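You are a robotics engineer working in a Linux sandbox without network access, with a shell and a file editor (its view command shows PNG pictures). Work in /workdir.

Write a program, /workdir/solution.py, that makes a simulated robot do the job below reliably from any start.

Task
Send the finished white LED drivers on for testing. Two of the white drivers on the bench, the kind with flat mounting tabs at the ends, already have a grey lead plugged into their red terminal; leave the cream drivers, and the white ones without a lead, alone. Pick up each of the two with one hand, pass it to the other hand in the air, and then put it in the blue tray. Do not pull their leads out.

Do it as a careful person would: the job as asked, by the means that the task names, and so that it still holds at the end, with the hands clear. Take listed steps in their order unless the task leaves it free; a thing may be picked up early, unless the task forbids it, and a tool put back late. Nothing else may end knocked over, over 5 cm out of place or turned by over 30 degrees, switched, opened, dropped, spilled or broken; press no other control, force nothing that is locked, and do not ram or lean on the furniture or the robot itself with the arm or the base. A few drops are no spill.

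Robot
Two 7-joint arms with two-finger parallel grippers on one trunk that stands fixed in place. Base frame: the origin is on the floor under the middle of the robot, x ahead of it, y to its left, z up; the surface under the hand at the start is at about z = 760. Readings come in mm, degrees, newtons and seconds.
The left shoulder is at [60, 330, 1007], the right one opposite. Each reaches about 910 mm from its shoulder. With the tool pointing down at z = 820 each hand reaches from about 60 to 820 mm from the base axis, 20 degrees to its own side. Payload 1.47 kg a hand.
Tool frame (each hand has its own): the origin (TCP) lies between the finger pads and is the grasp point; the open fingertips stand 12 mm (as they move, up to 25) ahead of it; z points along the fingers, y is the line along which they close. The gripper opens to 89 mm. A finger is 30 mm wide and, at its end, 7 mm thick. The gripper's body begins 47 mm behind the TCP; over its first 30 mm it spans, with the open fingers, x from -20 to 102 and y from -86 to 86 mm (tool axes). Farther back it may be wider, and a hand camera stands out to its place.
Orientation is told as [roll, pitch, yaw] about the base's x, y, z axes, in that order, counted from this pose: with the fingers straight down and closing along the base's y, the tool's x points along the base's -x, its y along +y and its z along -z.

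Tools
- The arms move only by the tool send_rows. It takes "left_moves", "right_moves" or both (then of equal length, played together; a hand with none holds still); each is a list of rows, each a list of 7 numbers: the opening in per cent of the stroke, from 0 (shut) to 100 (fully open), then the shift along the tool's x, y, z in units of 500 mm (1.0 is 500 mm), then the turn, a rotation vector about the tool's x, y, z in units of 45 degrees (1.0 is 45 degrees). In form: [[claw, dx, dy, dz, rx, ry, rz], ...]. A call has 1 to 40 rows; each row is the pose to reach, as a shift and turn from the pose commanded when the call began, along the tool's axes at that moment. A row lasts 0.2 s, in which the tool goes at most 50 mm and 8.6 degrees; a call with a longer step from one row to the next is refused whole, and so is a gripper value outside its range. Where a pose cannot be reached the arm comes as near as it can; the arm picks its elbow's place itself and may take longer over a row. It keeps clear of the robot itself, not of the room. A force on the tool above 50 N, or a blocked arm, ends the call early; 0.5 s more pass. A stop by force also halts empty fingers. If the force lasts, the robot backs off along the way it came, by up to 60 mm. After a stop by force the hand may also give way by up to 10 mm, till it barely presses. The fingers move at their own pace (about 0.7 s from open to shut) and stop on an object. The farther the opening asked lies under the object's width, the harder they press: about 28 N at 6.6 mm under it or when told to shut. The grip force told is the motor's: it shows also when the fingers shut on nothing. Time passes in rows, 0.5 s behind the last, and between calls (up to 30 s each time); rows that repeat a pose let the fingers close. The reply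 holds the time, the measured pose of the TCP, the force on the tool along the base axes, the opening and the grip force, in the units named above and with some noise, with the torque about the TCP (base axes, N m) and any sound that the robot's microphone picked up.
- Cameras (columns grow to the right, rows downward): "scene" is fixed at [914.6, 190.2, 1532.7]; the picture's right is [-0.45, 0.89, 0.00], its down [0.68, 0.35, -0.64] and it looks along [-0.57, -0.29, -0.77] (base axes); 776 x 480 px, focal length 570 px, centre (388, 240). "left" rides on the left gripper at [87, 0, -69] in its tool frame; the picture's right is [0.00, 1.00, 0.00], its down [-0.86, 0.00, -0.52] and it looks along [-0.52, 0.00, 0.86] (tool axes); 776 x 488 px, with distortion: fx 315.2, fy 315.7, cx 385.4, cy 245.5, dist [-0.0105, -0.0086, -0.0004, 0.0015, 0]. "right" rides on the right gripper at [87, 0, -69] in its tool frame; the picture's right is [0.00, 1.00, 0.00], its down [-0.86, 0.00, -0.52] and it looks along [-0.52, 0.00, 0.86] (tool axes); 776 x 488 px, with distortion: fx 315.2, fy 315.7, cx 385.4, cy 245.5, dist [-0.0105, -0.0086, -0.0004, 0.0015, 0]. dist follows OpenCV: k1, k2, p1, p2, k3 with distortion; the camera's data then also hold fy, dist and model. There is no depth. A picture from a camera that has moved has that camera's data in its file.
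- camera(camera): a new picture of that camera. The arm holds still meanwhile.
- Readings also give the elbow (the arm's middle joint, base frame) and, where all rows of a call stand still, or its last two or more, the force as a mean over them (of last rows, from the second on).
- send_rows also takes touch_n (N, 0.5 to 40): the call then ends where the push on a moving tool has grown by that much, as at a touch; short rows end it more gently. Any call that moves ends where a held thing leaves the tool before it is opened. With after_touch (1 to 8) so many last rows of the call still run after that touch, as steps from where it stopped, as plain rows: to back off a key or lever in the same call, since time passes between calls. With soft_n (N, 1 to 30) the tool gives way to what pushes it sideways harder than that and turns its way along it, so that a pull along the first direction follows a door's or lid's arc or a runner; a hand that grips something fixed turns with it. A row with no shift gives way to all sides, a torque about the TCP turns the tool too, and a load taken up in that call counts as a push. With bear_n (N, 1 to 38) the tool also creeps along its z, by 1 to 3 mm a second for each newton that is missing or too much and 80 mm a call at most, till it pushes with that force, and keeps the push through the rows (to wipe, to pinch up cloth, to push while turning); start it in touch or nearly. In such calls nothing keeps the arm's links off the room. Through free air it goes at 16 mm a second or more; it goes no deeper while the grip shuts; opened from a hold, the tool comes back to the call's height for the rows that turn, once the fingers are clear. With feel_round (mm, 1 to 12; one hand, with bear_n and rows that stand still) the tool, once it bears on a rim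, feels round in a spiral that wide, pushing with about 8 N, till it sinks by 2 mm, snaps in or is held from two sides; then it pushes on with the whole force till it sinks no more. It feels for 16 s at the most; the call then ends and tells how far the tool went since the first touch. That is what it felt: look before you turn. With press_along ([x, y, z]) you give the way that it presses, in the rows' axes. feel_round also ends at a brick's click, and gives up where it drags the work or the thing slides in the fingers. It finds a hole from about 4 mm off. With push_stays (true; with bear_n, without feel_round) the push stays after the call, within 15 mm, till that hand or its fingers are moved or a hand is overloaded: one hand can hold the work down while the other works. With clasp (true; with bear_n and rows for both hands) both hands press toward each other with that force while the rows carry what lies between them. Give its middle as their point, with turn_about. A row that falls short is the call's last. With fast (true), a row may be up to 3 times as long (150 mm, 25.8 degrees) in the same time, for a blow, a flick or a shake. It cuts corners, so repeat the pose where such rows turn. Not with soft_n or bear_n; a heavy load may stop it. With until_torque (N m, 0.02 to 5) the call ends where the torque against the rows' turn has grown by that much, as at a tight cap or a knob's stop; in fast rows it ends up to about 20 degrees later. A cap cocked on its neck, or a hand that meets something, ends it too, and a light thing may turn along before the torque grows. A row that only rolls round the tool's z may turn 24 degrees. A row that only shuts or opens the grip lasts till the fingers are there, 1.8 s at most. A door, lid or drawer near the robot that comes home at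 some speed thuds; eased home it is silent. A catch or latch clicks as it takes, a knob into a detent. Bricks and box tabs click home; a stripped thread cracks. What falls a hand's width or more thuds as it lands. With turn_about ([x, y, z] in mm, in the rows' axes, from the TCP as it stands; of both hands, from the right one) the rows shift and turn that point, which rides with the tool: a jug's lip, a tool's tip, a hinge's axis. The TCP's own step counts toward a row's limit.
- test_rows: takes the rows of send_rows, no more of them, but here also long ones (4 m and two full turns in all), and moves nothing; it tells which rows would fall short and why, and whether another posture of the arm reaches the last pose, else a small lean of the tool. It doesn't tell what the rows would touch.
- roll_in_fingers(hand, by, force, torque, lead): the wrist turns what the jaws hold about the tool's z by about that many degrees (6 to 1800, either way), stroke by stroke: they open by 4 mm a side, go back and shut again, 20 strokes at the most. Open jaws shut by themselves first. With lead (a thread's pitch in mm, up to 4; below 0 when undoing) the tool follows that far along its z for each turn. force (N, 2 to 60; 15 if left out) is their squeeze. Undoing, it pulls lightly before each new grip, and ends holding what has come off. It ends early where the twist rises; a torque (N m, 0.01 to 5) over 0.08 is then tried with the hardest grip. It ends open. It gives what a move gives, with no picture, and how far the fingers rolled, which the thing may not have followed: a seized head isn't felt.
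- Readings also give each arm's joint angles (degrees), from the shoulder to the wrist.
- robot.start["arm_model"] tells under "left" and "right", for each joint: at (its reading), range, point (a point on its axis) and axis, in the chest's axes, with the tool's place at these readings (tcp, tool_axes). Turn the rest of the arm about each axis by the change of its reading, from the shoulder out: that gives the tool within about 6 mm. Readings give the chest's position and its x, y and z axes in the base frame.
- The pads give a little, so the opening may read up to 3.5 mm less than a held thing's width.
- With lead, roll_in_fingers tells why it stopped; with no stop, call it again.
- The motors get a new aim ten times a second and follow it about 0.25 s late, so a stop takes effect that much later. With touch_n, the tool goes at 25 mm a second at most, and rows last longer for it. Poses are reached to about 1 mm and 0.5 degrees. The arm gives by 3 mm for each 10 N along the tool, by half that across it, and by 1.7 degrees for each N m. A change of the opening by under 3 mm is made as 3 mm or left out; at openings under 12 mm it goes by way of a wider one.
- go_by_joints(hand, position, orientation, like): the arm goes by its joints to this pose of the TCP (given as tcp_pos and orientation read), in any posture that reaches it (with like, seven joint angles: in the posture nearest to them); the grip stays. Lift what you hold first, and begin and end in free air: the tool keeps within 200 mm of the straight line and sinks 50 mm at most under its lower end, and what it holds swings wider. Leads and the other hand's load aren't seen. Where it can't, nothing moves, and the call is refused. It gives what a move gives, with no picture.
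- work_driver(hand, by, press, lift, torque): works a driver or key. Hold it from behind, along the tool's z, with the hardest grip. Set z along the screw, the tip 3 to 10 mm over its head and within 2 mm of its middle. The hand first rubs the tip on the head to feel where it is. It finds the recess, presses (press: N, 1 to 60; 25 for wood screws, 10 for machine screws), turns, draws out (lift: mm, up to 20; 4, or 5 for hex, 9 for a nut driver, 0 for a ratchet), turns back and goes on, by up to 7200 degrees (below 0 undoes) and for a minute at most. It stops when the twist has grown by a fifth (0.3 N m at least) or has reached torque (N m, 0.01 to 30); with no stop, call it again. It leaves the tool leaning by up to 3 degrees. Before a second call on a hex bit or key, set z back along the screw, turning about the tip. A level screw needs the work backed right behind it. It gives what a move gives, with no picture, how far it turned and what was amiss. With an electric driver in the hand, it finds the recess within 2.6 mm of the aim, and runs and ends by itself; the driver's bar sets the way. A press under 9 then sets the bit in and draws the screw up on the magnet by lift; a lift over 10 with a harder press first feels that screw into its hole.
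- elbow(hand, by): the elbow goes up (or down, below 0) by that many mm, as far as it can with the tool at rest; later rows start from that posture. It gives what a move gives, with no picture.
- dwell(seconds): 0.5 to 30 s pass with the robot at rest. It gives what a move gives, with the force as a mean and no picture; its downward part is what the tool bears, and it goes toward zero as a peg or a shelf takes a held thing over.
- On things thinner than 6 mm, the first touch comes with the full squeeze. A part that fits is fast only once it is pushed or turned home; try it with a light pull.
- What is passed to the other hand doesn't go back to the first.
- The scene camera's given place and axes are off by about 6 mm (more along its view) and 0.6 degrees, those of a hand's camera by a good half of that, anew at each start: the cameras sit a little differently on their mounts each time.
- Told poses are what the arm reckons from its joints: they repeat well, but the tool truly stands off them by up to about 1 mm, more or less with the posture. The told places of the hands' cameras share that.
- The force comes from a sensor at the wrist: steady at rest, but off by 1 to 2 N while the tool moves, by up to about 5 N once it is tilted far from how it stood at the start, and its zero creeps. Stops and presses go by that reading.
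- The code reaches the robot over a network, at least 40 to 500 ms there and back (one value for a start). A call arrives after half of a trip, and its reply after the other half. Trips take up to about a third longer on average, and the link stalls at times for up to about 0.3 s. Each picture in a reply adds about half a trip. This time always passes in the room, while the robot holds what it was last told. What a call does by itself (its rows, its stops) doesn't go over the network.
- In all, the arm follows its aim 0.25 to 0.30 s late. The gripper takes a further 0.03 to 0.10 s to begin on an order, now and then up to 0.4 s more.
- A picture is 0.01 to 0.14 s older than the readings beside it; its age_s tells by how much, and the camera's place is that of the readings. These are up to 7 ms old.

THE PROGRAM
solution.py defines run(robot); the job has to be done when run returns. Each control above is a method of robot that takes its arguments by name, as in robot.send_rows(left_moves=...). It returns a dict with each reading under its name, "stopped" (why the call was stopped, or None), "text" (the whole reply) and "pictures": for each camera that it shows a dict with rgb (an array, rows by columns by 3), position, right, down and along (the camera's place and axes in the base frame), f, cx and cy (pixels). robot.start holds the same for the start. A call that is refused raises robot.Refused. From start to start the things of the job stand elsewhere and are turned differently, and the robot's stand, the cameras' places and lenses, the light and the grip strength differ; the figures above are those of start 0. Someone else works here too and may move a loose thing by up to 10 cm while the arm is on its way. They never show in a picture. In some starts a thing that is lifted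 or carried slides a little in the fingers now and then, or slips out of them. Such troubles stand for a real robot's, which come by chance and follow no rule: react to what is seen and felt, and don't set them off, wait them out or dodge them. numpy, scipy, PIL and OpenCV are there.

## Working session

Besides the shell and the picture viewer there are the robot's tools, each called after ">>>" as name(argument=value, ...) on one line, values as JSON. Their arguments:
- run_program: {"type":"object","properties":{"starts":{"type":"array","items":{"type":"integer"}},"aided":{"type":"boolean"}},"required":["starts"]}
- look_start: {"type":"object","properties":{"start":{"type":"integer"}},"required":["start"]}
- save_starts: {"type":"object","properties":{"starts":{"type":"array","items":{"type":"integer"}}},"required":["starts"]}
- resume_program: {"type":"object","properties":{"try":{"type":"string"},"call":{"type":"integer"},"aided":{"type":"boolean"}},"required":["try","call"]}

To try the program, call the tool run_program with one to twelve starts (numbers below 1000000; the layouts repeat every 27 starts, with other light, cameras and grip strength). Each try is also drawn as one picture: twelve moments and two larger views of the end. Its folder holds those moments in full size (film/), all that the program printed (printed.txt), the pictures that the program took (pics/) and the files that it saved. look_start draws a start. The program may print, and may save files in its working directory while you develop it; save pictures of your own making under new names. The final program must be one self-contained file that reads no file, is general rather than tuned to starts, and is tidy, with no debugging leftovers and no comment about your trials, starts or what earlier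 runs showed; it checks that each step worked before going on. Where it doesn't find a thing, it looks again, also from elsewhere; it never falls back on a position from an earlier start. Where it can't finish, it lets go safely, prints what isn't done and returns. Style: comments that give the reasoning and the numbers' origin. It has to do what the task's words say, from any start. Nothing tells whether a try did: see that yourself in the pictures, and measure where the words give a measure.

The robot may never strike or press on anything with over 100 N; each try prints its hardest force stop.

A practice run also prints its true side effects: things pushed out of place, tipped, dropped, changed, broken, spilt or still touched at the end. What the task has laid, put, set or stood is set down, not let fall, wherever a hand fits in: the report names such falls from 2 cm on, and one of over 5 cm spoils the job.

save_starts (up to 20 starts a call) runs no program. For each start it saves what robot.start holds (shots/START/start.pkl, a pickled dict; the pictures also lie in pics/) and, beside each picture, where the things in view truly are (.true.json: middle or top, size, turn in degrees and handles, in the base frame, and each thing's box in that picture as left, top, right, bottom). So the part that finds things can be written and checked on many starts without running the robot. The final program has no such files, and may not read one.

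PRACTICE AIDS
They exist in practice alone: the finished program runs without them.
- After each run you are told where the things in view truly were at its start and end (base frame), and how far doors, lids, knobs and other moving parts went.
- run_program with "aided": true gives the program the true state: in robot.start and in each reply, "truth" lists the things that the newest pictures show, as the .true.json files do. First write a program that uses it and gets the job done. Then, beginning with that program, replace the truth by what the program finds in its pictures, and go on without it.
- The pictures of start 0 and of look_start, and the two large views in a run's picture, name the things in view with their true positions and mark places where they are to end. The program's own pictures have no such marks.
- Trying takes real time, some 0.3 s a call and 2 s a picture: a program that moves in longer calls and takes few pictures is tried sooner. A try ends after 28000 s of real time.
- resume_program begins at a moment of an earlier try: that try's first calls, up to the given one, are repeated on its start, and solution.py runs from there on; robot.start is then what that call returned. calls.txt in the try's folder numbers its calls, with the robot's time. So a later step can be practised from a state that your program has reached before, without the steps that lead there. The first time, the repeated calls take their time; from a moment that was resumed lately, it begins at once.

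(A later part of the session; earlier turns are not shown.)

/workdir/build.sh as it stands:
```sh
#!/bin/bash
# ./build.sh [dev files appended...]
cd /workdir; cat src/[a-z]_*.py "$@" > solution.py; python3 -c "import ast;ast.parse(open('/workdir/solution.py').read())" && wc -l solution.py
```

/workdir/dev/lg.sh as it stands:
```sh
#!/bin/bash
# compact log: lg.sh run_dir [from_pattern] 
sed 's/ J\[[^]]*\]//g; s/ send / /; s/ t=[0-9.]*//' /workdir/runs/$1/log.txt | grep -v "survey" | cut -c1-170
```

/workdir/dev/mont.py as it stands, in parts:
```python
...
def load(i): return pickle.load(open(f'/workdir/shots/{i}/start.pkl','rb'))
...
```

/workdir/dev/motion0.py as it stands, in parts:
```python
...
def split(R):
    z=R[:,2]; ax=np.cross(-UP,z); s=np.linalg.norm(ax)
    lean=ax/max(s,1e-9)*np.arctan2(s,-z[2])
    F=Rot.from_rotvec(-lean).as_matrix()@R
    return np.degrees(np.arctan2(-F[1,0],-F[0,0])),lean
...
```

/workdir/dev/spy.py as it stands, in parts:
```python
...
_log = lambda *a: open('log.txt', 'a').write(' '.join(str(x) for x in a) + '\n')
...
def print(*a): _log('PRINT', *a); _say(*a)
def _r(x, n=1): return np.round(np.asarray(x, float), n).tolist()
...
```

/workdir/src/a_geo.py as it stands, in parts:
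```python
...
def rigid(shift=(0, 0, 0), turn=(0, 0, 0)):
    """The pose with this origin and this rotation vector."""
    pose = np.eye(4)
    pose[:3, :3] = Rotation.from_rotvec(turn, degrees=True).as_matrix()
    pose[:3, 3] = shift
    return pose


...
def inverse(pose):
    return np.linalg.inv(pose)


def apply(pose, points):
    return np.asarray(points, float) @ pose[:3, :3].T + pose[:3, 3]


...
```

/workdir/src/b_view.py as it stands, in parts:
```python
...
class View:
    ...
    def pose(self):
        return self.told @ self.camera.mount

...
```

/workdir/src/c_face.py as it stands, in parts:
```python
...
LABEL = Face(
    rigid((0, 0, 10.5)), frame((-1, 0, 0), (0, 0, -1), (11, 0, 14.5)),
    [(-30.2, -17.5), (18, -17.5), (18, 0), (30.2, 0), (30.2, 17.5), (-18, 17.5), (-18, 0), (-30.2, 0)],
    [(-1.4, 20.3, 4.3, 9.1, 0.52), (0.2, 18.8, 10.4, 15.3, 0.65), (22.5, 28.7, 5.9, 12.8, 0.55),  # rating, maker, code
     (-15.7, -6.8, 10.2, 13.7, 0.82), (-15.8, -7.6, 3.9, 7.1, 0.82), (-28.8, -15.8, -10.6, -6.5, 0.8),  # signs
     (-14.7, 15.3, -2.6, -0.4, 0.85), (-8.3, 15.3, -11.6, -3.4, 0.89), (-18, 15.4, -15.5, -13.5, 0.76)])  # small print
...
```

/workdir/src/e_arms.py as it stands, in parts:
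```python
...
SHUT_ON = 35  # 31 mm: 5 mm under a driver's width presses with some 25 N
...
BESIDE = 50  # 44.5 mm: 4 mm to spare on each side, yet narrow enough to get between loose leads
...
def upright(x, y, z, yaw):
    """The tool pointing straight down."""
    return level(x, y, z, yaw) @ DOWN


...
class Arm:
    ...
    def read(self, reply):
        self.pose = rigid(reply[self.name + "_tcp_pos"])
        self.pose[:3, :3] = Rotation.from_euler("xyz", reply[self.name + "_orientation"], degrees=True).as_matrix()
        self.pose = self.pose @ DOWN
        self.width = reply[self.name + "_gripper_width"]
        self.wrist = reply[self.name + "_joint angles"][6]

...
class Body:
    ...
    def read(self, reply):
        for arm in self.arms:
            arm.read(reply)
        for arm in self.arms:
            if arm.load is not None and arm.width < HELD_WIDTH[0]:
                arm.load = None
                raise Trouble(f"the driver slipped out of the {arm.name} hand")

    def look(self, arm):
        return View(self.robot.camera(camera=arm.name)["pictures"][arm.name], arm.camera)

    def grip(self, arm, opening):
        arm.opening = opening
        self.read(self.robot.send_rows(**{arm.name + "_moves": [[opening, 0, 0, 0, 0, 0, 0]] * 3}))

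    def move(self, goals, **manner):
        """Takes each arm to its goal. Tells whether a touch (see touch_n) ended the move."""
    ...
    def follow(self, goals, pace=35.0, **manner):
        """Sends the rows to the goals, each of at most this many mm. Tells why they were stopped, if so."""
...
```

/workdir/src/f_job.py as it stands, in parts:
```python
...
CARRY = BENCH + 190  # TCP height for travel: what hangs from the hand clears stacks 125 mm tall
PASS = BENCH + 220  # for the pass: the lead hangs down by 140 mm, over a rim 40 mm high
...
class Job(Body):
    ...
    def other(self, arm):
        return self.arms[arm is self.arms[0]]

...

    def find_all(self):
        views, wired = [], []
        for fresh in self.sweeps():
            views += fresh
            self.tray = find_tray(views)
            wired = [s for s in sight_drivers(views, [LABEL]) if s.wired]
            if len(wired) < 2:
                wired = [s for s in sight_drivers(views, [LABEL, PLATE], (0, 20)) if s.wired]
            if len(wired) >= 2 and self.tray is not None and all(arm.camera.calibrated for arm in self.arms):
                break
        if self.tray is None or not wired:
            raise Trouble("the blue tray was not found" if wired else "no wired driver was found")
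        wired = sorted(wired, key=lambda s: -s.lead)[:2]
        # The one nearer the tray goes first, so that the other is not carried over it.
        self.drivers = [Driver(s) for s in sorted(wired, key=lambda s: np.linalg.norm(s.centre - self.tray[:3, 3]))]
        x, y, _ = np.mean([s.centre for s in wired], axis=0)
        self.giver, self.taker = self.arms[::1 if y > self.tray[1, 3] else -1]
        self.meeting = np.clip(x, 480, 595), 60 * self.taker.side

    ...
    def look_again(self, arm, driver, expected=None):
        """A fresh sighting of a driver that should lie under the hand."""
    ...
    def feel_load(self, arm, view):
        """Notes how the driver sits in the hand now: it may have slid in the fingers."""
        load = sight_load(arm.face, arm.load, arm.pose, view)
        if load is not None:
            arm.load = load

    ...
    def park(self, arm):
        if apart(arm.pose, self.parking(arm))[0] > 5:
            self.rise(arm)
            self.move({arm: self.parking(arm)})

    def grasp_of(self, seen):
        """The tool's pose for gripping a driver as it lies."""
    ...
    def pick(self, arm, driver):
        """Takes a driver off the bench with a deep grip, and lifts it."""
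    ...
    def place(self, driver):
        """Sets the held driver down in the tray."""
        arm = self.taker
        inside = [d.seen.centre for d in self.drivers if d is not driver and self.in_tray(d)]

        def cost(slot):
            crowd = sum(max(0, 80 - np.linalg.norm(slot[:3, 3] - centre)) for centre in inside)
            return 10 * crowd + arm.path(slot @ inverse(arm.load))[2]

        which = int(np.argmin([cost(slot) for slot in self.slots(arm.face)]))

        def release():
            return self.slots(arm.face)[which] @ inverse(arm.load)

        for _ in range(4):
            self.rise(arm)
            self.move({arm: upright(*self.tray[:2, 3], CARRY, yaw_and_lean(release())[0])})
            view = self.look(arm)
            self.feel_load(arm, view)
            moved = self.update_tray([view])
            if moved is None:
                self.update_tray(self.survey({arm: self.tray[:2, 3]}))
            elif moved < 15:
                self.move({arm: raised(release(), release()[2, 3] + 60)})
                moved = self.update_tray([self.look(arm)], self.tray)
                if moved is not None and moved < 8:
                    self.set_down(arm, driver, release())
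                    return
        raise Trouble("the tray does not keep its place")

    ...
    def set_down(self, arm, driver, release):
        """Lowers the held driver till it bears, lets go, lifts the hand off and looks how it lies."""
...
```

```bash
cd /workdir
cat > dev/sab.py <<'E'

SAB = dict(seed=1, giver=2, taker=1, busy=False, count={})
def sabotage(spy, where, reply):
    job = spy.job
    if SAB['busy'] or not job.drivers: return None
    if 'rng' not in SAB: SAB['rng'] = np.random.default_rng([SAB['seed'], int(abs(job.tray[1, 3]))])
    rng = SAB['rng']; d = next((i for i, x in enumerate(job.drivers) if not x.done), None)
    if where == 'hand_over' and job.giver.load is not None and job.taker.load is None: role, arm = 'giver', job.giver
    elif where == 'place' and job.taker.load is not None: role, arm = 'taker', job.taker
    else: return None
    n = SAB['count'].get((d, role), 0)
    if n >= SAB[role]: return None
    SAB['count'][d, role] = n + 1; SAB['busy'] = True
    try:
        job.read(reply); job.park(job.other(arm))
        x = job.meeting[0] + rng.uniform(-20, 25)
        y = rng.uniform(-260, -60) if role == 'giver' else rng.uniform(-330, 60)
        if role == 'giver' or rng.random() < 0.5:
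            lean = rng.uniform(65, 90)
            job.move({arm: upright(x, arm.side * 40, PASS, 180)})
            job.follow({arm: rigid((x, y, PASS), (-arm.side * lean, 0, 0)) @ upright(0, 0, 0, 180)})
        else:
            job.follow({arm: upright(x, y, CARRY, rng.uniform(0, 360))})
        _log('SABOTAGE', role, _r(arm.pose[:3, 3]))
        key = arm.name + '_moves'
        spy.r.send_rows(**{key: [[100, 0, 0, 0, 0, 0, 0]] * 2 + [[100, 0, 0, -0.08, 0, 0, 0], [100, 0, 0, -0.16, 0, 0, 0]] + [[100, 0, 0, -0.16, 0, 0, 0]] * 3})
        return spy.r.send_rows(**{key: [[SHUT_ON, 0, 0, 0, 0, 0, 0]] * 4})
    finally:
        SAB['busy'] = False
E
./build.sh dev/spy.py dev/sab.py
```

```text
1068 solution.py
```

>>> run_program(starts=[1,2,3,4], aided=true)

```text
start 1: the program ran to its end; ended at 645 s after 264 calls; force stops 0; side effects: wired flanged was dropped, not set down; wired flanged led driver was let fall 15 cm into its place; picture: runs/014_start1/film.png
truly, at the start (base frame, mm): wired flanged led driver middle [555.0, 127.0, 770.0], turned -137.0 degrees; tray wired top [566.0, -143.0, 763.0], turned -94.0 degrees; wired flanged led driver middle [632.0, 222.0, 770.0], turned 147.0 degrees; flanged led driver middle [655.0, 302.0, 833.0], turned 27.0 degrees; flanged led driver middle [684.0, 335.0, 874.0], turned 30.0 degrees; lead cable middle [572.0, 195.0, 772.0], turned to 1.6 degrees (shut 0.0, open 75.0); flanged led driver middle [653.0, 305.0, 812.0], turned 28.0 degrees; output lead middle [552.0, 166.0, 772.0], turned -137.0 degrees; flanged led driver middle [683.0, 337.0, 853.0], turned 30.0 degrees; terminal release button middle [543.0, 153.0, 775.0], slid to -0.0 (shut 0.0, open 2.0); lead plug middle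 [601.0, 238.0, 766.0], turned to 0.4 degrees (shut 0.0, open 75.0); flanged led driver middle [683.0, 336.0, 833.0], turned 30.0 degrees; flanged led driver middle [654.0, 303.0, 791.0], turned 28.0 degrees; flanged led driver middle [720.0, 350.0, 874.0], turned 30.0 degrees; flanged led driver middle [682.0, 338.0, 812.0], turned 31.0 degrees; terminal release button middle [654.0, 240.0, 775.0], slid to -0.0 (shut 0.0, open 2.0)
truly, at the end (base frame, mm): wired flanged led driver middle [569.0, -99.0, 774.0], turned 85.0 degrees; tray wired top [567.0, -141.0, 763.0], turned -94.0 degrees; wired flanged led driver middle [550.0, -280.0, 778.0], turned -98.0 degrees; terminal screwdriver middle [519.0, 489.0, 768.0], turned 60.0 degrees; terminal release button middle [524.0, -271.0, 787.0], slid to -0.0 (shut 0.0, open 2.0); output lead middle [523.0, -255.0, 791.0], turned -98.0 degrees; lead cable middle [526.0, -226.0, 807.0], turned to 3.3 degrees (shut 0.0, open 75.0); lead plug middle [529.0, -178.0, 828.0], turned to 2.3 degrees (shut 0.0, open 75.0); terminal release button middle [614.0, 458.0, 779.0], slid to -0.0 (shut 0.0, open 2.0); flanged led driver middle [684.0, 335.0, 874.0], turned 30.0 degrees; led driver middle [616.0, 433.0, 770.0], turned -157.0 degrees; flanged led driver middle [655.0, 302.0, 833.0], turned 27.0 degrees; flanged led driver middle [683.0, 337.0, 853.0], turned 30.0 degrees; flanged led driver middle [653.0, 305.0, 812.0], turned 28.0 degrees; flanged led driver middle [683.0, 336.0, 833.0], turned 30.0 degrees; flanged led driver middle [654.0, 303.0, 791.0], turned 28.0 degrees
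truly, parts that move: lead cable turns from 0 (shut) to 75 (open) degrees: 1.6 at the start, -3.6 to 5.3 on the way, 3.3 at the end; terminal release button slides from 0 (shut) to 2 (open) mm: -0 at the start, -0 to -0 on the way, -0 at the end; lead plug turns from 0 (shut) to 75 (open) degrees: 0.4 at the start, -1.6 to 2.5 on the way, 2.3 at the end; lead cable turns from 0 (shut) to 75 (open) degrees: 1.6 at the start, 1.6 to 1.6 on the way, 1.6 at the end; lead plug turns from 0 (shut) to 75 (open) degrees: 0.4 at the start, 0.4 to 0.4 on the way, 0.4 at the end; lead plug turns from 0 (shut) to 75 (open) degrees: -0.9 at the start, -0.9 to -0.9 on the way, -0.9 at the end; lead plug turns from 0 (shut) to 75 (open) degrees: -1.4 at the start, -1.4 to -1.4 on the way, -1.4 at the end; lead cable turns from 0 (shut) to 75 (open) degrees: -1.2 at the start, -1.2 to -1.2 on the way, -1.2 at the end
Trouble: the driver slipped out of the left hand
Trouble: the driver slipped out of the right hand
True
Trouble: the driver slipped out of the left hand
Trouble: the driver slipped out of the left hand
Trouble: the driver slipped out of the right hand
Trouble: the driver is not where it was
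Trouble: the driver is not where it was
Trouble: the driver is not where it was
False

start 2: the program ran to its end; ended at 307 s after 135 calls; force stops 0; side effects: wired flanged was dropped, not set down; picture: runs/014_start2/film.png
truly, at the start (base frame, mm): wired flanged led driver middle [505.0, 127.0, 770.0], turned -137.0 degrees; tray wired top [506.0, -69.0, 763.0], turned -40.0 degrees; wired flanged led driver middle [582.0, 222.0, 770.0], turned 147.0 degrees; flanged led driver middle [634.0, 335.0, 874.0], turned 30.0 degrees; flanged led driver middle [605.0, 302.0, 833.0], turned 27.0 degrees; flanged led driver middle [633.0, 337.0, 853.0], turned 30.0 degrees; flanged led driver middle [603.0, 305.0, 812.0], turned 28.0 degrees; flanged led driver middle [633.0, 336.0, 833.0], turned 30.0 degrees; flanged led driver middle [670.0, 350.0, 874.0], turned 30.0 degrees; lead cable middle [522.0, 195.0, 772.0], turned to 1.6 degrees (shut 0.0, open 75.0); flanged led driver middle [604.0, 303.0, 791.0], turned 28.0 degrees; lead plug middle [551.0, 238.0, 766.0], turned to 0.4 degrees (shut 0.0, open 75.0); output lead middle [502.0, 166.0, 772.0], turned -137.0 degrees; flanged led driver middle [632.0, 338.0, 812.0], turned 31.0 degrees; flanged led driver middle [668.0, 353.0, 853.0], turned 29.0 degrees; terminal release button middle [493.0, 153.0, 775.0], slid to -0.0 (shut 0.0, open 2.0)
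truly, at the end (base frame, mm): wired flanged led driver middle [486.0, -108.0, 781.0], turned 59.0 degrees; tray wired top [506.0, -69.0, 763.0], turned -40.0 degrees; wired flanged led driver middle [477.0, -40.0, 778.0], turned 151.0 degrees; terminal screwdriver middle [469.0, 489.0, 768.0], turned 60.0 degrees; lead plug middle [476.0, -221.0, 821.0], turned to 1.2 degrees (shut 0.0, open 75.0); flanged led driver middle [634.0, 335.0, 874.0], turned 30.0 degrees; flanged led driver middle [605.0, 302.0, 833.0], turned 27.0 degrees; flanged led driver middle [633.0, 337.0, 853.0], turned 30.0 degrees; led driver middle [566.0, 433.0, 770.0], turned -157.0 degrees; flanged led driver middle [603.0, 305.0, 812.0], turned 28.0 degrees; flanged led driver middle [633.0, 336.0, 833.0], turned 30.0 degrees; flanged led driver middle [670.0, 350.0, 874.0], turned 30.0 degrees; flanged led driver middle [632.0, 338.0, 812.0], turned 31.0 degrees; flanged led driver middle [604.0, 303.0, 791.0], turned 28.0 degrees; flanged led driver middle [668.0, 353.0, 853.0], turned 29.0 degrees; lead cable middle [491.0, -172.0, 807.0], turned to 3.0 degrees (shut 0.0, open 75.0)
truly, parts that move: lead cable turns from 0 (shut) to 75 (open) degrees: 1.6 at the start, -2.8 to 3.3 on the way, 3 at the end; lead plug turns from 0 (shut) to 75 (open) degrees: 0.4 at the start, 0.1 to 1.2 on the way, 1.2 at the end; terminal release button slides from 0 (shut) to 2 (open) mm: -0 at the start, -0 to -0 on the way, -0 at the end; lead plug turns from 0 (shut) to 75 (open) degrees: 0.4 at the start, 0.4 to 0.4 on the way, 0.4 at the end; lead plug turns from 0 (shut) to 75 (open) degrees: -0.9 at the start, -0.9 to 0.1 on the way, 0.1 at the end; lead plug turns from 0 (shut) to 75 (open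) degrees: -0.9 at the start, -0.9 to -0.9 on the way, -0.9 at the end; lead cable turns from 0 (shut) to 75 (open) degrees: 1.6 at the start, 1.6 to 1.6 on the way, 1.6 at the end; lead plug turns from 0 (shut) to 75 (open) degrees: -1.4 at the start, -1.4 to -1.4 on the way, -1.4 at the end
Trouble: the left arm did not get where it should (out of reach)
Trouble: the driver slipped out of the right hand
Trouble: the driver is not where it was
Trouble: the driver is not where it was
Trouble: the driver is not where it was
Trouble: the driver is not where it was
False
True

start 3: the program ran to its end; ended at 711 s after 260 calls; force stops 0; side effects: wired flanged on the floor; wired flanged was dropped, not set down; wired flanged led driver was let fall 75 cm into its place; picture: runs/014_start3/film.png
truly, at the start (base frame, mm): wired flanged led driver middle [455.0, 127.0, 770.0], turned -137.0 degrees; tray wired top [497.0, -221.0, 763.0], turned -112.0 degrees; wired flanged led driver middle [532.0, 222.0, 770.0], turned 147.0 degrees; terminal release button middle [443.0, 153.0, 775.0], slid to -0.0 (shut 0.0, open 2.0); output lead middle [452.0, 166.0, 772.0], turned -137.0 degrees; lead cable middle [472.0, 195.0, 772.0], turned to 1.6 degrees (shut 0.0, open 75.0); lead plug middle [462.0, 86.0, 769.0], turned to -1.4 degrees (shut 0.0, open 75.0); lead plug middle [492.0, 144.0, 764.0], turned to -0.9 degrees (shut 0.0, open 75.0); lead cable middle [511.0, 105.0, 767.0], turned to -1.2 degrees (shut 0.0, open 75.0); lead cable middle [448.0, 74.0, 762.0], turned to -0.6 degrees (shut 0.0, open 75.0); lead plug middle [453.0, 64.0, 766.0], turned to -0.2 degrees (shut 0.0, open 75.0); lead cable middle [499.0, 90.0, 765.0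], turned to -0.2 degrees (shut 0.0, open 75.0); output lead middle [486.0, 88.0, 762.0], turned -68.0 degrees; flanged led driver middle [555.0, 302.0, 833.0], turned 27.0 degrees; lead plug middle [482.0, 55.0, 768.0], turned to -0.5 degrees (shut 0.0, open 75.0); lead cable middle [523.0, 88.0, 768.0], turned to -1.0 degrees (shut 0.0, open 75.0)
truly, at the end (base frame, mm): tray wired top [501.0, -219.0, 763.0], turned -113.0 degrees; wired flanged led driver middle [514.0, -178.0, 774.0], turned 67.0 degrees; flanged led driver middle [584.0, 335.0, 874.0], turned 30.0 degrees; terminal screwdriver middle [419.0, 489.0, 768.0], turned 60.0 degrees; flanged led driver middle [583.0, 337.0, 853.0], turned 30.0 degrees; flanged led driver middle [555.0, 302.0, 833.0], turned 27.0 degrees; flanged led driver middle [583.0, 336.0, 833.0], turned 30.0 degrees; flanged led driver middle [620.0, 350.0, 874.0], turned 30.0 degrees; flanged led driver middle [553.0, 305.0, 812.0], turned 28.0 degrees; led driver middle [516.0, 433.0, 770.0], turned -157.0 degrees; flanged led driver middle [618.0, 353.0, 853.0], turned 29.0 degrees; lead plug middle [440.0, -267.0, 772.0], turned to -1.6 degrees (shut 0.0, open 75.0); flanged led driver middle [582.0, 338.0, 812.0], turned 31.0 degrees; flanged led driver middle [554.0, 303.0, 791.0], turned 28.0 degrees; flanged led driver middle [616.0, 356.0, 833.0], turned 29.0 degrees; flanged led driver middle [583.0, 336.0, 791.0], turned 30.0 degrees
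truly, parts that move: terminal release button slides from 0 (shut) to 2 (open) mm: -0 at the start, -0 to -0 on the way, -0 at the end; lead cable turns from 0 (shut) to 75 (open) degrees: 1.6 at the start, 1.5 to 1.6 on the way, 1.5 at the end; lead plug turns from 0 (shut) to 75 (open) degrees: -1.4 at the start, -1.4 to -1.4 on the way, -1.4 at the end; lead plug turns from 0 (shut) to 75 (open) degrees: -0.9 at the start, -0.9 to 0.1 on the way, 0.1 at the end; lead cable turns from 0 (shut) to 75 (open) degrees: -1.2 at the start, -1.2 to -1.2 on the way, -1.2 at the end; lead cable turns from 0 (shut) to 75 (open) degrees: -0.6 at the start, -0.6 to -0.6 on the way, -0.6 at the end; lead plug turns from 0 (shut) to 75 (open) degrees: -0.2 at the start, -0.2 to -0.2 on the way, -0.2 at the end; lead cable turns from 0 (shut) to 75 (open) degrees: -0.2 at the start, -0.3 to -0.2 on the way, -0.3 at the end
Trouble: the driver slipped out of the left hand
Trouble: the driver slipped out of the right hand
Trouble: the driver is not where it was
Trouble: the right arm did not get where it should (out of reach)
Trouble: the driver is not where it was
Trouble: the right arm did not get where it should (out of reach)
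False
True

start 4: the program ran to its end; ended at 659 s after 266 calls; force stops 0; side effects: lead was pushed out of place; lead was pushed out of place; lead was pushed out of place; wired flanged was dropped, not set down; wired flanged led driver was let fall 13 cm into its place; picture: runs/014_start4/film.png
truly, at the start (base frame, mm): wired flanged led driver middle [505.0, 127.0, 770.0], turned -137.0 degrees; tray wired top [514.0, -341.0, 763.0], turned -99.0 degrees; wired flanged led driver middle [582.0, 222.0, 770.0], turned 147.0 degrees; terminal release button middle [493.0, 153.0, 775.0], slid to -0.0 (shut 0.0, open 2.0); output lead middle [502.0, 166.0, 772.0], turned -137.0 degrees; lead cable middle [522.0, 195.0, 772.0], turned to 1.6 degrees (shut 0.0, open 75.0); lead plug middle [512.0, 86.0, 769.0], turned to -1.4 degrees (shut 0.0, open 75.0); lead plug middle [542.0, 144.0, 764.0], turned to -0.9 degrees (shut 0.0, open 75.0); lead cable middle [498.0, 74.0, 762.0], turned to -0.6 degrees (shut 0.0, open 75.0); lead plug middle [451.0, 51.0, 764.0], turned to -0.7 degrees (shut 0.0, open 75.0); lead plug middle [503.0, 64.0, 766.0], turned to -0.2 degrees (shut 0.0, open 75.0); output lead middle [536.0, 88.0, 762.0], turned -68.0 degrees; lead cable middle [561.0, 105.0, 767.0], turned to -1.2 degrees (shut 0.0, open 75.0); lead cable middle [549.0, 90.0, 765.0], turned to -0.2 degrees (shut 0.0, open 75.0); lead plug middle [551.0, 238.0, 766.0], turned to 0.4 degrees (shut 0.0, open 75.0); lead plug middle [532.0, 55.0, 768.0], turned to -0.5 degrees (shut 0.0, open 75.0)
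truly, at the end (base frame, mm): wired flanged led driver middle [515.0, -296.0, 774.0], turned 81.0 degrees; tray wired top [514.0, -341.0, 763.0], turned -99.0 degrees; wired flanged led driver middle [469.0, 45.0, 770.0], turned 73.0 degrees; lead plug middle [449.0, -397.0, 772.0], turned to -1.3 degrees (shut 0.0, open 75.0); lead cable middle [468.0, -348.0, 771.0], turned to -3.3 degrees (shut 0.0, open 75.0); flanged led driver middle [605.0, 302.0, 833.0], turned 28.0 degrees; output lead middle [481.0, -315.0, 773.0], turned 81.0 degrees; flanged led driver middle [603.0, 305.0, 812.0], turned 28.0 degrees; terminal screwdriver middle [469.0, 489.0, 768.0], turned 60.0 degrees; TO TEST tray middle [514.0, -341.0, 780.0], turned -99.0 degrees; flanged led driver middle [604.0, 303.0, 791.0], turned 28.0 degrees; flanged led driver middle [605.0, 302.0, 770.0], turned 28.0 degrees; lead plug middle [497.0, 138.0, 766.0], turned to -0.8 degrees (shut 0.0, open 75.0); lead plug middle [542.0, 160.0, 764.0], turned to -0.0 degrees (shut 0.0, open 75.0); lead plug middle [478.0, 127.0, 766.0], turned to -1.3 degrees (shut 0.0, open 75.0); output lead middle [515.0, 135.0, 762.0], turned -68.0 degrees
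truly, parts that move: terminal release button slides from 0 (shut) to 2 (open) mm: -0 at the start, -0 to -0 on the way, -0 at the end; lead cable turns from 0 (shut) to 75 (open) degrees: 1.6 at the start, 1.5 to 1.6 on the way, 1.5 at the end; lead plug turns from 0 (shut) to 75 (open) degrees: -1.4 at the start, -1.4 to -1.4 on the way, -1.4 at the end; lead plug turns from 0 (shut) to 75 (open) degrees: -0.9 at the start, -0.9 to 0.1 on the way, 0.1 at the end; lead cable turns from 0 (shut) to 75 (open) degrees: -0.6 at the start, -0.6 to -0.6 on the way, -0.6 at the end; lead plug turns from 0 (shut) to 75 (open) degrees: -0.7 at the start, -0.7 to -0.6 on the way, -0.6 at the end; lead plug turns from 0 (shut) to 75 (open) degrees: -0.2 at the start, -0.2 to -0.2 on the way, -0.2 at the end; lead cable turns from 0 (shut) to 75 (open) degrees: -1.2 at the start, -1.2 to -1.2 on the way, -1.2 at the end
Trouble: the left arm did not get where it should (out of reach)
Trouble: the driver slipped out of the right hand
Trouble: the driver slipped out of the right hand
True
Trouble: the driver slipped out of the left hand
Trouble: the driver slipped out of the left hand
Trouble: the driver slipped out of the right hand
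Trouble: the driver slipped out of the right hand
Trouble: the driver slipped out of the right hand
Trouble: the driver slipped out of the right hand
False
```

```bash
cd /workdir; cat > dev/ev.py <<'E'
import sys,re
# compact event view: ev.py run [first_call last_call]
run=sys.argv[1]; lo=int(sys.argv[2]) if len(sys.argv)>2 else 0; hi=int(sys.argv[3]) if len(sys.argv)>3 else 9999
out=[];n=0;pic='';where=''
for l in open(f'/workdir/runs/{run}/log.txt'):
    l=l.rstrip(); m=re.match(r'#(\d+) ',l)
    if m: n=int(m[1])
    if not lo<=n<=hi: continue
    p=l.split()
    if m and p[1]=='pic': pic,where=p[2],p[3] if len(p)>3 else ''
    elif m:
        w=p[3]
        if w.endswith('grip') and 'pick' in w: out.append(f'#{n}grip{p[5]}')
        elif w.endswith('slide') and (not out or not out[-1].endswith('slide')): out.append(f'#{n}slide')
        elif 'tool got' in l and 'pick' in w: out.append(f'#{n}touch')
        elif w.endswith('grip') and ('hand_over' in w or 'set_down' in w): out.append(f'#{n}{w.split(">")[-2]}')
    elif p[0]=='seen':
        if 'find_all' in where: continue
        g=re.match(r'\s+seen (\w)\w+ \[(.*?)\] hd (\S+) tilt (\S+) m (\S+) lead (\S+) err (.*)',l)
        try: e=eval(g[7]); e=round(sum(x*x for x in e)**.5)
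        except Exception: e='-'
        if 'survey' in where and (e=='-' or e>60 or float(g[5])<0.62): continue
        out.append(f'{pic}:{g[1]}t{g[4]}m{g[5][2:]}l{g[6][2:]}e{e}')
    elif p[0] in('SABOTAGE','PRINT'): out.append('\n'+f'#{n} '+l[:90].replace('PRINT ','').replace('Trouble: the ',''))
    elif p[0] not in('tray','load','END'): out.append('\n'+l)
print(' '.join(out))
E
for s in 1 2 3 4; do echo "== $s"; python3 dev/ev.py 014_start$s 38; done
```

```text
== 1

#39 SABOTAGE giver [587.2, -105.8, 979.9] 
#43 SABOTAGE giver [601.8, -140.4, 980.4] 
#43 driver slipped out of the left hand 15_r:Lt16m68l0e6 15_r:Pt16m9l21e1 15_r:Pt12m89l17e5 15_r:Lt1m9l08e2 15_r:Pt13m92l32e5 16_r:Pt14m91l2e3 17_r:Pt14m92l03e1 #61gripw36.9 #70set_down 19_r:Pt2m87l14e2 20_l:Pt2m87l17e4 21_l:Pt2m82l03e4 #84gripw36.3 #92hand_over #93hand_over 
#97 SABOTAGE taker [593.8, -199.1, 949.8] 
#97 driver slipped out of the right hand 25_r:Lt17m85l17e6 25_r:Lt9m8l12e15 25_r:Lt8m7l13e8 26_r:Lt16m85l2e5 27_r:Lt15m87l25e2 #112touch #114gripw35.6 #122set_down 30_r:Lt2m86l46e3 
#124 True 31_l:Lt3m91l12e2 32_l:Lt1m85l14e1 #135gripw35.6 
#136 driver slipped out of the left hand 35_l:Lt8m93l01e4 35_l:Lt3m92l1e1 35_l:Lt1m92l07e1 36_l:Lt3m92l16e1 37_l:Lt1m84l17e1 #153gripw35.6 
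#158 SABOTAGE giver [591.9, -249.7, 980.6] 
#158 driver slipped out of the left hand 40_r:Lt4m85l38e3 40_r:Lt18m8l34e12 40_r:Lt12m7l36e4 40_r:Lt26m78l32e5 41_r:Lt27m87l3e3 42_r:Lt24m81l33e1 #175touch #177gripw36.0 
#178 driver slipped out of the right hand 51_r:Lt1m84l0e3 51_r:Lt0m88l28e2 51_r:Lt16m8l45e3 51_r:Lt2m75l42e3 51_r:Lt31m76l27e13 
#204 driver is not where it was 61_r:Lt0m84l0e3 61_r:Lt0m88l29e2 61_r:Lt15m81l45e2 61_r:Lt4m73l4e3 61_r:Lt19m67l0e4 61_r:Lt31m77l28e12 
#229 driver is not where it was 71_r:Lt1m83l0e2 71_r:Lt0m88l28e2 71_r:Lt17m8l45e3 71_r:Lt4m74l42e4 71_r:Lt31m77l25e12 
#254 driver is not where it was 
#254 False
== 2

#39 SABOTAGE giver [532.9, -216.4, 980.7] 
#43 SABOTAGE giver [543.9, -233.9, 981.4] 
#43 left arm did not get where it should (out of reach) #49hand_over #50hand_over 
#54 SABOTAGE taker [556.0, -47.8, 949.8] 
#54 driver slipped out of the right hand 16_r:Lt4m87l24e2 16_r:Lt11m78l09e19 16_r:Lt18m8l08e16 16_r:Lt1m92l11e2 16_r:Lt5m81l15e7 17_r:Lt8m61l0e13 
#65 driver is not where it was 20_r:Lt3m72l11e8 
#76 driver is not where it was 24_r:Lt3m72l11e8 
#87 driver is not where it was 28_r:Lt4m71l11e9 
#98 driver is not where it was 
#98 False 30_l:Lt2m91l16e1 31_l:Lt1m87l25e1 #108gripw35.6 #115hand_over #116hand_over #125set_down 35_r:Pt11m91l45e2 
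#127 True
== 3

#39 SABOTAGE giver [499.2, -168.4, 979.9] 
#43 SABOTAGE giver [482.1, -102.4, 980.6] 
#43 driver slipped out of the left hand 15_r:Lt3m87l0e2 15_r:Lt1m93l07e2 15_r:Lt2m88l0e2 15_r:Lt1m93l07e2 21_r:Lt2m9l07e2 21_r:Lt3m91l08e2 21_r:Lt4m91l14e2 21_r:Lt21m75l22e10 22_r:Lt15m86l06e2 23_r:Lt17m85l14e4 #69touch #71slide #72touch #73slide 24_r:Lt7m84l26e7 25_r:Lt7m86l35e7 26_r:Lt7m86l14e4 #83touch #85gripw35.5 #93set_down 28_r:Lt4m89l15e1 29_l:Lt3m9l13e1 30_l:Lt2m84l1e1 #105gripw35.5 #112hand_over #113hand_over 
#118 SABOTAGE taker [499.8, -81.0, 980.2] 
#118 driver slipped out of the right hand 40_r:Lt3m9l07e2 40_r:Lt3m91l06e2 40_r:Lt5m91l13e2 40_r:Lt3m9l07e2 40_r:Lt3m91l06e2 40_r:Lt6m91l13e2 46_r:Lt5m75l08e20 46_r:Lt17m75l01e10 46_r:Lt7m87l08e13 46_r:Lt7m71l08e28 46_r:Lt17m75l01e10 46_r:Lt24m63l0e45 47_l:Lt2m92l12e2 
#153 driver is not where it was 50_l:Lt3m89l12e7 50_l:Lt2m92l09e2 50_l:Lt1m91l06e2 50_l:Lt8m84l13e14 50_l:Lt2m92l09e2 50_l:Lt1m91l06e2 56_r:Lt4m9l05e1 56_r:Lt3m91l07e2 56_r:Lt5m91l13e2 56_r:Lt3m9l05e2 56_r:Lt3m91l07e2 56_r:Lt4m91l13e2 
#180 right arm did not get where it should (out of reach) 63_l:Lt6m73l08e23 63_l:Lt14m75l01e8 63_l:Lt7m87l07e12 63_l:Lt7m71l08e28 63_l:Lt12m75l01e7 63_l:Lt23m64l0e43 64_l:Lt2m92l12e2 
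#195 driver is not where it was 67_l:Lt0m9l12e3 67_l:Lt1m93l1e2 67_l:Lt1m91l06e2 67_l:Lt9m87l13e12 67_l:Lt1m93l1e2 67_l:Lt1m91l06e2 73_r:Lt4m89l06e1 73_r:Lt3m9l07e2 73_r:Lt6m92l13e3 73_r:Lt3m9l06e1 73_r:Lt3m91l07e2 73_r:Lt6m91l13e3 
#222 right arm did not get where it should (out of reach) 
#222 False 78_l:Lt2m92l11e2 79_l:Lt1m86l16e2 #233gripw35.5 #240hand_over #241hand_over #250set_down 83_r:Pt2m91l31e4 
#252 True
== 4

#39 SABOTAGE giver [531.5, -103.1, 980.0] 
#43 SABOTAGE giver [534.7, -130.3, 980.8] 
#43 left arm did not get where it should (out of reach) #49hand_over #50hand_over 
#52 driver slipped out of the right hand 16_r:Lt3m88l08e9 17_r:Lt4m92l19e1 17_r:Lt4m87l17e9 18_r:Lt3m89l21e1 #69gripw35.6 
#73 SABOTAGE taker [530.5, -262.9, 950.0] 
#73 driver slipped out of the right hand 21_r:Pt7m85l37e15 21_r:Pt8m87l45e6 21_r:Pt11m92l49e2 22_r:Pt9m88l38e4 23_r:Pt9m88l03e1 #90gripw36.8 #98set_down 26_r:Pt1m9l41e3 
#100 True 27_l:Lt2m9l15e3 28_l:Lt2m82l2e2 #110gripw37.2 
#111 driver slipped out of the left hand 31_l:Lt0m92l17e3 31_l:Lt5m91l13e2 31_l:Lt1m92l09e1 32_l:Lt2m91l17e2 33_l:Lt2m81l19e1 #127gripw35.6 
#132 SABOTAGE giver [531.6, -230.5, 980.2] 
#133 driver slipped out of the left hand 36_r:Lt12m82l14e5 36_r:Pt2m91l29e7 36_r:Lt1m88l1e1 36_r:Pt0m9l22e2 36_r:Lt1m9l14e3 36_r:Pt2m9l0e6 37_r:Lt4m9l2e2 38_r:Lt2m88l19e3 #151gripw35.6 
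#152 driver slipped out of the right hand 47_r:Lt4m92l17e6 47_r:Pt8m86l38e15 47_r:Lt9m92l0e4 47_r:Pt2m91l36e5 47_r:Lt4m89l13e10 47_r:Pt5m87l51e8 48_r:Lt3m9l16e2 49_r:Lt3m87l2e3 #183gripw35.6 
#184 driver slipped out of the right hand 58_r:Lt2m93l17e4 58_r:Pt9m84l37e17 58_r:Lt7m93l0e2 58_r:Pt3m9l39e5 58_r:Lt5m87l11e9 58_r:Pt5m87l54e9 59_r:Lt4m91l2e2 60_r:Lt3m87l18e2 #215gripw35.6 
#216 driver slipped out of the right hand 69_r:Lt2m93l12e4 69_r:Pt8m86l38e14 69_r:Lt5m92l0e2 69_r:Pt3m9l38e6 69_r:Lt5m89l13e8 69_r:Pt5m86l55e8 70_l:Lt4m9l18e1 71_l:Lt3m86l17e2 #247gripw36.4 #254hand_over #255hand_over 
#257 driver slipped out of the right hand 
#257 False
```

```bash
cd /workdir; dev/lg.sh 014_start1 | grep -A7 "^#133 "; dev/lg.sh 014_start4 | grep -A5 "^#108 \|^#149 \|^#181 \|^#213 " | cut -c1-150; dev/lg.sh 014_start4 | grep -A8 "^#253 "; grep -c . runs/014_start4/calls.txt; sed -n '150,153p' runs/014_start4/calls.txt | cut -c1-400
```

```text
#133 pick l[637.1,232.3,815.2][0,-0,58] w45.0 F[-1,-0,0] 
#134 pick l[636.9,231.5,784.8][-0,0,57] w45.0 F[-1,-0,0] 
#135 pick>grip l[637,231.7,785.7][-0,0,57] w35.6 F[-1,0,3] 
#136 pick>rise l[637.9,232.4,909.7][-0,0,57] w30.4 F[-1,-0,0] ng left the tool; the commanded pose is now the measured one
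PRINT Trouble: the driver slipped out of the left hand
#137 regroup>grip l[637.9,232,909.7][-0,0,57] w44.3 F[-1,-0,0] 
#138 regroup l[637.5,232.5,990][-0,0,57] w44.3 F[-1,-0,0] 
#139 regroup>park l[400.1,399.6,1000.2][-0,-0,-180] w44.3 F[-1,-0,0] 
#108 pick l[589.7,232.9,814.9][-0,-0,58] w44.8 F[0,0,0] 
#109 pick l[589.3,232.4,784.8][0,0,57] w44.8 F[0,-0,0] 
#110 pick>grip l[589.4,232.4,784.9][0,0,57] w37.2 F[-0,0,0] 
#111 pick>rise l[589.6,232,951.1][0,0,57] w30.4 F[0,-0,0] ng left the tool; the commanded pose is now the measured one
PRINT Trouble: the driver slipped out of the left hand
#112 regroup>grip l[589.6,232,950.7][0,0,57] w44.4 F[0,0,0] 
--
#149 pick r[540.6,-131.8,814.9][0,0,-176] w44.4 F[0,0,1] 
#150 pick r[540.6,-131.5,785.3][-0,-0,-176] w44.4 F[1,-0,-0] 
#151 pick>grip r[540.9,-131.4,785.8][-0,-0,-176] w35.6 F[0,1,1] 
#152 pick>rise r[540.7,-131.5,901.3][-0,-0,-176] w30.4 F[0,0,-1] ng left the tool; the commanded pose is now the measured one
PRINT Trouble: the driver slipped out of the right hand
#153 regroup>grip r[541,-131.4,901.7][-0,-0,-176] w44.4 F[0,0,-0] 
--
#181 pick r[540.8,-130.1,814.8][-0,0,-176] w44.4 F[1,1,0] 
#182 pick r[541.8,-130,785.6][0,-0,-175] w44.4 F[0,1,0] 
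#183 pick>grip r[541.9,-130,786][0,-0,-175] w35.6 F[-0,0,2] 
#184 pick>rise r[541.4,-129.9,927.6][0,-0,-175] w29.6 F[0,1,0] ng left the tool; the commanded pose is now the measured one
PRINT Trouble: the driver slipped out of the right hand
#185 regroup>grip r[541.8,-129.7,928.1][0,0,-175] w44.8 F[0,1,-0] 
--
#213 pick r[536.6,-128,815.3][-0,0,-174] w44.8 F[0,1,0] 
#214 pick r[536.2,-129.3,784.7][0,-0,-174] w44.8 F[0,1,0] 
#215 pick>grip r[536.6,-128.8,785.6][0,-0,-174] w35.6 F[0,1,3] 
#216 pick>rise r[535.7,-128.7,942.4][-0,0,-174] w30.4 F[-0,1,0] ng left the tool; the commanded pose is now the measured one
PRINT Trouble: the driver slipped out of the right hand
#217 regroup>grip r[535.7,-128.7,942.3][-0,0,-174] w44.4 F[0,1,0] 
#253 hand_over r[578.2,-91.5,979.8][-90,0,180] w54.8 F[-0,1,0] 
#254 hand_over>grip r[578.2,-91.8,979.7][-90,0,180] w36.8 F[-0,1,1] 
#255 hand_over>grip l[544.9,-60.3,979.9][90,0,180] w55.2 F[-4,2,6] 
#256 hand_over l[545.4,40.1,980.1][90,0,180] w55.2 F[-4,2,6] 
#257 hand_over l[423.7,339.4,996.7][16,0,180] w55.2 F[-1,1,2] r[551,-164.5,980.2][-16,-0,180] w29.6 F[0,1,0] ng left the tool; the commanded pose is now the measured one
PRINT Trouble: the driver slipped out of the right hand
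PRINT False
#258 park r[399.5,-400.1,999.6][-0,0,180] w29.6 F[0,1,0] 
END cpu 154
266
150 321.0 s camera
151 331.6 s send_rows
152 334.7 s send_rows
153 337.8 s send_rows
```

```bash
cd /workdir; cat > dev/lifts.py <<'E'

def _run(robot):
    global SHUT_ON
    job = Job(robot); job.find_all(); arm = job.giver; d = job.drivers[1]; res = []
    home = job.grasp_of(d.seen)
    for k in range(12):
        SHUT_ON = (35, 0)[k % 2]
        try:
            job.pick(arm, d); f = robot.last['left_grasp_force']
            v = job.look(arm); t = min(SPY.truth, key=lambda t: np.linalg.norm(t['centre'] - arm.pose[:3, 3]) + 99 * (t['name'] != 'wired flanged led driver'))
            res.append(f"{SHUT_ON}:F{f} t{robot.last['time']:.0f} {_r(apply(inverse(arm.pose), t['centre']) - arm.load[:3, 3], 0)}")
            job.feel_load(arm, v)
            job.set_down(arm, d, home @ inverse(LABEL.grip) @ inverse(arm.load))
        except Trouble as e:
            res.append(f"{SHUT_ON}:t{robot.last['time']:.0f} {str(e)[4:25]}")
            job.grip(arm, BESIDE)
            try: job.look_again(arm, d)
            except Trouble: break
    _log('RES', *res)
E
./build.sh dev/spy.py dev/lifts.py
```

```text
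1058 solution.py
```

>>> run_program(starts=[4,1], aided=true)

```text
start 4: the program crashed; ended at 42 s after 22 calls; force stops 0; side effects: wired flanged is still touched; picture: runs/015_start4/film.png
truly, at the start (base frame, mm): wired flanged led driver middle [505.0, 127.0, 770.0], turned -137.0 degrees; tray wired top [514.0, -341.0, 763.0], turned -99.0 degrees; wired flanged led driver middle [582.0, 222.0, 770.0], turned 147.0 degrees; terminal release button middle [493.0, 153.0, 775.0], slid to -0.0 (shut 0.0, open 2.0); output lead middle [502.0, 166.0, 772.0], turned -137.0 degrees; lead cable middle [522.0, 195.0, 772.0], turned to 1.6 degrees (shut 0.0, open 75.0); lead plug middle [512.0, 86.0, 769.0], turned to -1.4 degrees (shut 0.0, open 75.0); lead plug middle [542.0, 144.0, 764.0], turned to -0.9 degrees (shut 0.0, open 75.0); lead cable middle [498.0, 74.0, 762.0], turned to -0.6 degrees (shut 0.0, open 75.0); lead plug middle [451.0, 51.0, 764.0], turned to -0.7 degrees (shut 0.0, open 75.0); lead plug middle [503.0, 64.0, 766.0], turned to -0.2 degrees (shut 0.0, open 75.0); output lead middle [536.0, 88.0, 762.0], turned -68.0 degrees; lead cable middle [561.0, 105.0, 767.0], turned to -1.2 degrees (shut 0.0, open 75.0); lead cable middle [549.0, 90.0, 765.0], turned to -0.2 degrees (shut 0.0, open 75.0); lead plug middle [551.0, 238.0, 766.0], turned to 0.4 degrees (shut 0.0, open 75.0); lead plug middle [532.0, 55.0, 768.0], turned to -0.5 degrees (shut 0.0, open 75.0)
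truly, at the end (base frame, mm): wired flanged led driver middle [505.0, 127.0, 770.0], turned -137.0 degrees; tray wired top [514.0, -341.0, 763.0], turned -99.0 degrees; wired flanged led driver middle [583.0, 222.0, 936.0], turned 148.0 degrees; terminal release button middle [605.0, 240.0, 940.0], slid to -0.0 (shut 0.0, open 2.0); output lead middle [620.0, 235.0, 935.0], turned 148.0 degrees; lead cable middle [648.0, 217.0, 934.0], turned to 3.2 degrees (shut 0.0, open 75.0); lead plug middle [693.0, 191.0, 927.0], turned to 1.0 degrees (shut 0.0, open 75.0); flanged led driver middle [634.0, 335.0, 874.0], turned 30.0 degrees; flanged led driver middle [605.0, 302.0, 833.0], turned 27.0 degrees; flanged led driver middle [603.0, 305.0, 812.0], turned 28.0 degrees; flanged led driver middle [670.0, 350.0, 874.0], turned 30.0 degrees; flanged led driver middle [604.0, 303.0, 791.0], turned 28.0 degrees; lead plug middle [551.0, 239.0, 766.0], turned to 0.4 degrees (shut 0.0, open 75.0); flanged led driver middle [714.0, 356.0, 874.0], turned 28.0 degrees; flanged led driver middle [605.0, 302.0, 770.0], turned 28.0 degrees; lead cable middle [522.0, 195.0, 772.0], turned to 1.6 degrees (shut 0.0, open 75.0)
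truly, parts that move: terminal release button slides from 0 (shut) to 2 (open) mm: -0 at the start, -0 to -0 on the way, -0 at the end; lead cable turns from 0 (shut) to 75 (open) degrees: 1.6 at the start, 1.6 to 1.6 on the way, 1.6 at the end; lead plug turns from 0 (shut) to 75 (open) degrees: -1.4 at the start, -1.4 to -1.4 on the way, -1.4 at the end; lead plug turns from 0 (shut) to 75 (open) degrees: -0.9 at the start, -0.9 to -0.9 on the way, -0.9 at the end; lead cable turns from 0 (shut) to 75 (open) degrees: -0.6 at the start, -0.6 to -0.6 on the way, -0.6 at the end; lead plug turns from 0 (shut) to 75 (open) degrees: -0.7 at the start, -0.7 to -0.7 on the way, -0.7 at the end; lead plug turns from 0 (shut) to 75 (open) degrees: -0.2 at the start, -0.2 to -0.2 on the way, -0.2 at the end; lead cable turns from 0 (shut) to 75 (open) degrees: -1.2 at the start, -1.2 to -1.2 on the way, -1.2 at the end
Traceback (most recent call last):
  File "solution.py", line 1037, in run
    try: _run(SPY)
         ~~~~^^^^^
  File "solution.py", line 1049, in _run
    v = job.look(arm); t = min(SPY.truth, key=lambda t: np.linalg.norm(t['centre'] - arm.pose[:3, 3]) + 99 * (t['name'] != 'wired flanged led driver'))
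                           ~~~^^^^^^^^^^^^^^^^^^^^^^^^^^^^^^^^^^^^^^^^^^^^^^^^^^^^^^^^^^^^^^^^^^^^^^^^^^^^^^^^^^^^^^^^^^^^^^^^^^^^^^^^^^^^^^^^^^^^^^^^^
  File "solution.py", line 1049, in <lambda>
    v = job.look(arm); t = min(SPY.truth, key=lambda t: np.linalg.norm(t['centre'] - arm.pose[:3, 3]) + 99 * (t['name'] != 'wired flanged led driver'))
                                                                       ~^^^^^^^^^^
KeyError: 'centre'

start 1: the program crashed; ended at 75 s after 46 calls; force stops 0; side effects: wired flanged is still touched; picture: runs/015_start1/film.png
truly, at the start (base frame, mm): wired flanged led driver middle [555.0, 127.0, 770.0], turned -137.0 degrees; tray wired top [566.0, -143.0, 763.0], turned -94.0 degrees; wired flanged led driver middle [632.0, 222.0, 770.0], turned 147.0 degrees; flanged led driver middle [655.0, 302.0, 833.0], turned 27.0 degrees; flanged led driver middle [684.0, 335.0, 874.0], turned 30.0 degrees; lead cable middle [572.0, 195.0, 772.0], turned to 1.6 degrees (shut 0.0, open 75.0); flanged led driver middle [653.0, 305.0, 812.0], turned 28.0 degrees; output lead middle [552.0, 166.0, 772.0], turned -137.0 degrees; flanged led driver middle [683.0, 337.0, 853.0], turned 30.0 degrees; terminal release button middle [543.0, 153.0, 775.0], slid to -0.0 (shut 0.0, open 2.0); lead plug middle [601.0, 238.0, 766.0], turned to 0.4 degrees (shut 0.0, open 75.0); flanged led driver middle [683.0, 336.0, 833.0], turned 30.0 degrees; flanged led driver middle [654.0, 303.0, 791.0], turned 28.0 degrees; flanged led driver middle [720.0, 350.0, 874.0], turned 30.0 degrees; flanged led driver middle [682.0, 338.0, 812.0], turned 31.0 degrees; terminal release button middle [654.0, 240.0, 775.0], slid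 to -0.0 (shut 0.0, open 2.0)
truly, at the end (base frame, mm): wired flanged led driver middle [555.0, 128.0, 770.0], turned -136.0 degrees; wired flanged led driver middle [631.0, 207.0, 934.0], turned 141.0 degrees; terminal release button middle [655.0, 222.0, 938.0], slid to -0.0 (shut 0.0, open 2.0); output lead middle [669.0, 215.0, 934.0], turned 141.0 degrees; lead cable middle [695.0, 195.0, 933.0], turned to 3.3 degrees (shut 0.0, open 75.0); lead plug middle [738.0, 164.0, 926.0], turned to 1.1 degrees (shut 0.0, open 75.0); flanged led driver middle [655.0, 302.0, 833.0], turned 29.0 degrees; flanged led driver middle [684.0, 335.0, 874.0], turned 30.0 degrees; flanged led driver middle [654.0, 305.0, 812.0], turned 30.0 degrees; flanged led driver middle [720.0, 350.0, 874.0], turned 30.0 degrees; flanged led driver middle [655.0, 306.0, 791.0], turned 33.0 degrees; flanged led driver middle [718.0, 353.0, 853.0], turned 29.0 degrees; lead plug middle [600.0, 240.0, 766.0], turned to -0.6 degrees (shut 0.0, open 75.0); lead cable middle [572.0, 195.0, 772.0], turned to 2.2 degrees (shut 0.0, open 75.0); flanged led driver middle [716.0, 356.0, 833.0], turned 29.0 degrees; lead cable middle [644.0, 149.0, 762.0], turned to -1.2 degrees (shut 0.0, open 75.0)
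truly, parts that move: lead cable turns from 0 (shut) to 75 (open) degrees: 1.6 at the start, 1.1 to 1.6 on the way, 1.1 at the end; terminal release button slides from 0 (shut) to 2 (open) mm: -0 at the start, -0 to -0 on the way, -0 at the end; lead plug turns from 0 (shut) to 75 (open) degrees: 0.4 at the start, -0.6 to 0.4 on the way, -0.6 at the end; lead cable turns from 0 (shut) to 75 (open) degrees: 1.6 at the start, 1.6 to 1.8 on the way, 1.7 at the end; lead plug turns from 0 (shut) to 75 (open) degrees: 0.4 at the start, 0.4 to 0.4 on the way, 0.4 at the end; lead plug turns from 0 (shut) to 75 (open) degrees: -0.9 at the start, -0.9 to -0.9 on the way, -0.9 at the end; lead plug turns from 0 (shut) to 75 (open) degrees: -1.4 at the start, -1.4 to -1.4 on the way, -1.4 at the end; lead cable turns from 0 (shut) to 75 (open) degrees: -1.2 at the start, -1.2 to -1.2 on the way, -1.2 at the end
Traceback (most recent call last):
  File "solution.py", line 1037, in run
    try: _run(SPY)
         ~~~~^^^^^
  File "solution.py", line 1049, in _run
    v = job.look(arm); t = min(SPY.truth, key=lambda t: np.linalg.norm(t['centre'] - arm.pose[:3, 3]) + 99 * (t['name'] != 'wired flanged led driver'))
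                           ~~~^^^^^^^^^^^^^^^^^^^^^^^^^^^^^^^^^^^^^^^^^^^^^^^^^^^^^^^^^^^^^^^^^^^^^^^^^^^^^^^^^^^^^^^^^^^^^^^^^^^^^^^^^^^^^^^^^^^^^^^^^
  File "solution.py", line 1049, in <lambda>
    v = job.look(arm); t = min(SPY.truth, key=lambda t: np.linalg.norm(t['centre'] - arm.pose[:3, 3]) + 99 * (t['name'] != 'wired flanged led driver'))
                                                                       ~^^^^^^^^^^
KeyError: 'centre'
```

```bash
cd /workdir; grep -h RES runs/015*/log.txt
```

```text
(no output)
```

```bash
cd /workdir
sed -i "s/t = min(SPY.truth, key=.*$/t = min((t for t in SPY.truth if t['name'] == 'wired flanged led driver'), key=lambda t: np.linalg.norm(t['centre'] - arm.pose[:3, 3]))/; s/job.find_all(); arm/job.find_all(); job.deliver(job.drivers[0]); arm/" dev/lifts.py; ./build.sh dev/spy.py dev/lifts.py
```

```text
1058 solution.py
```

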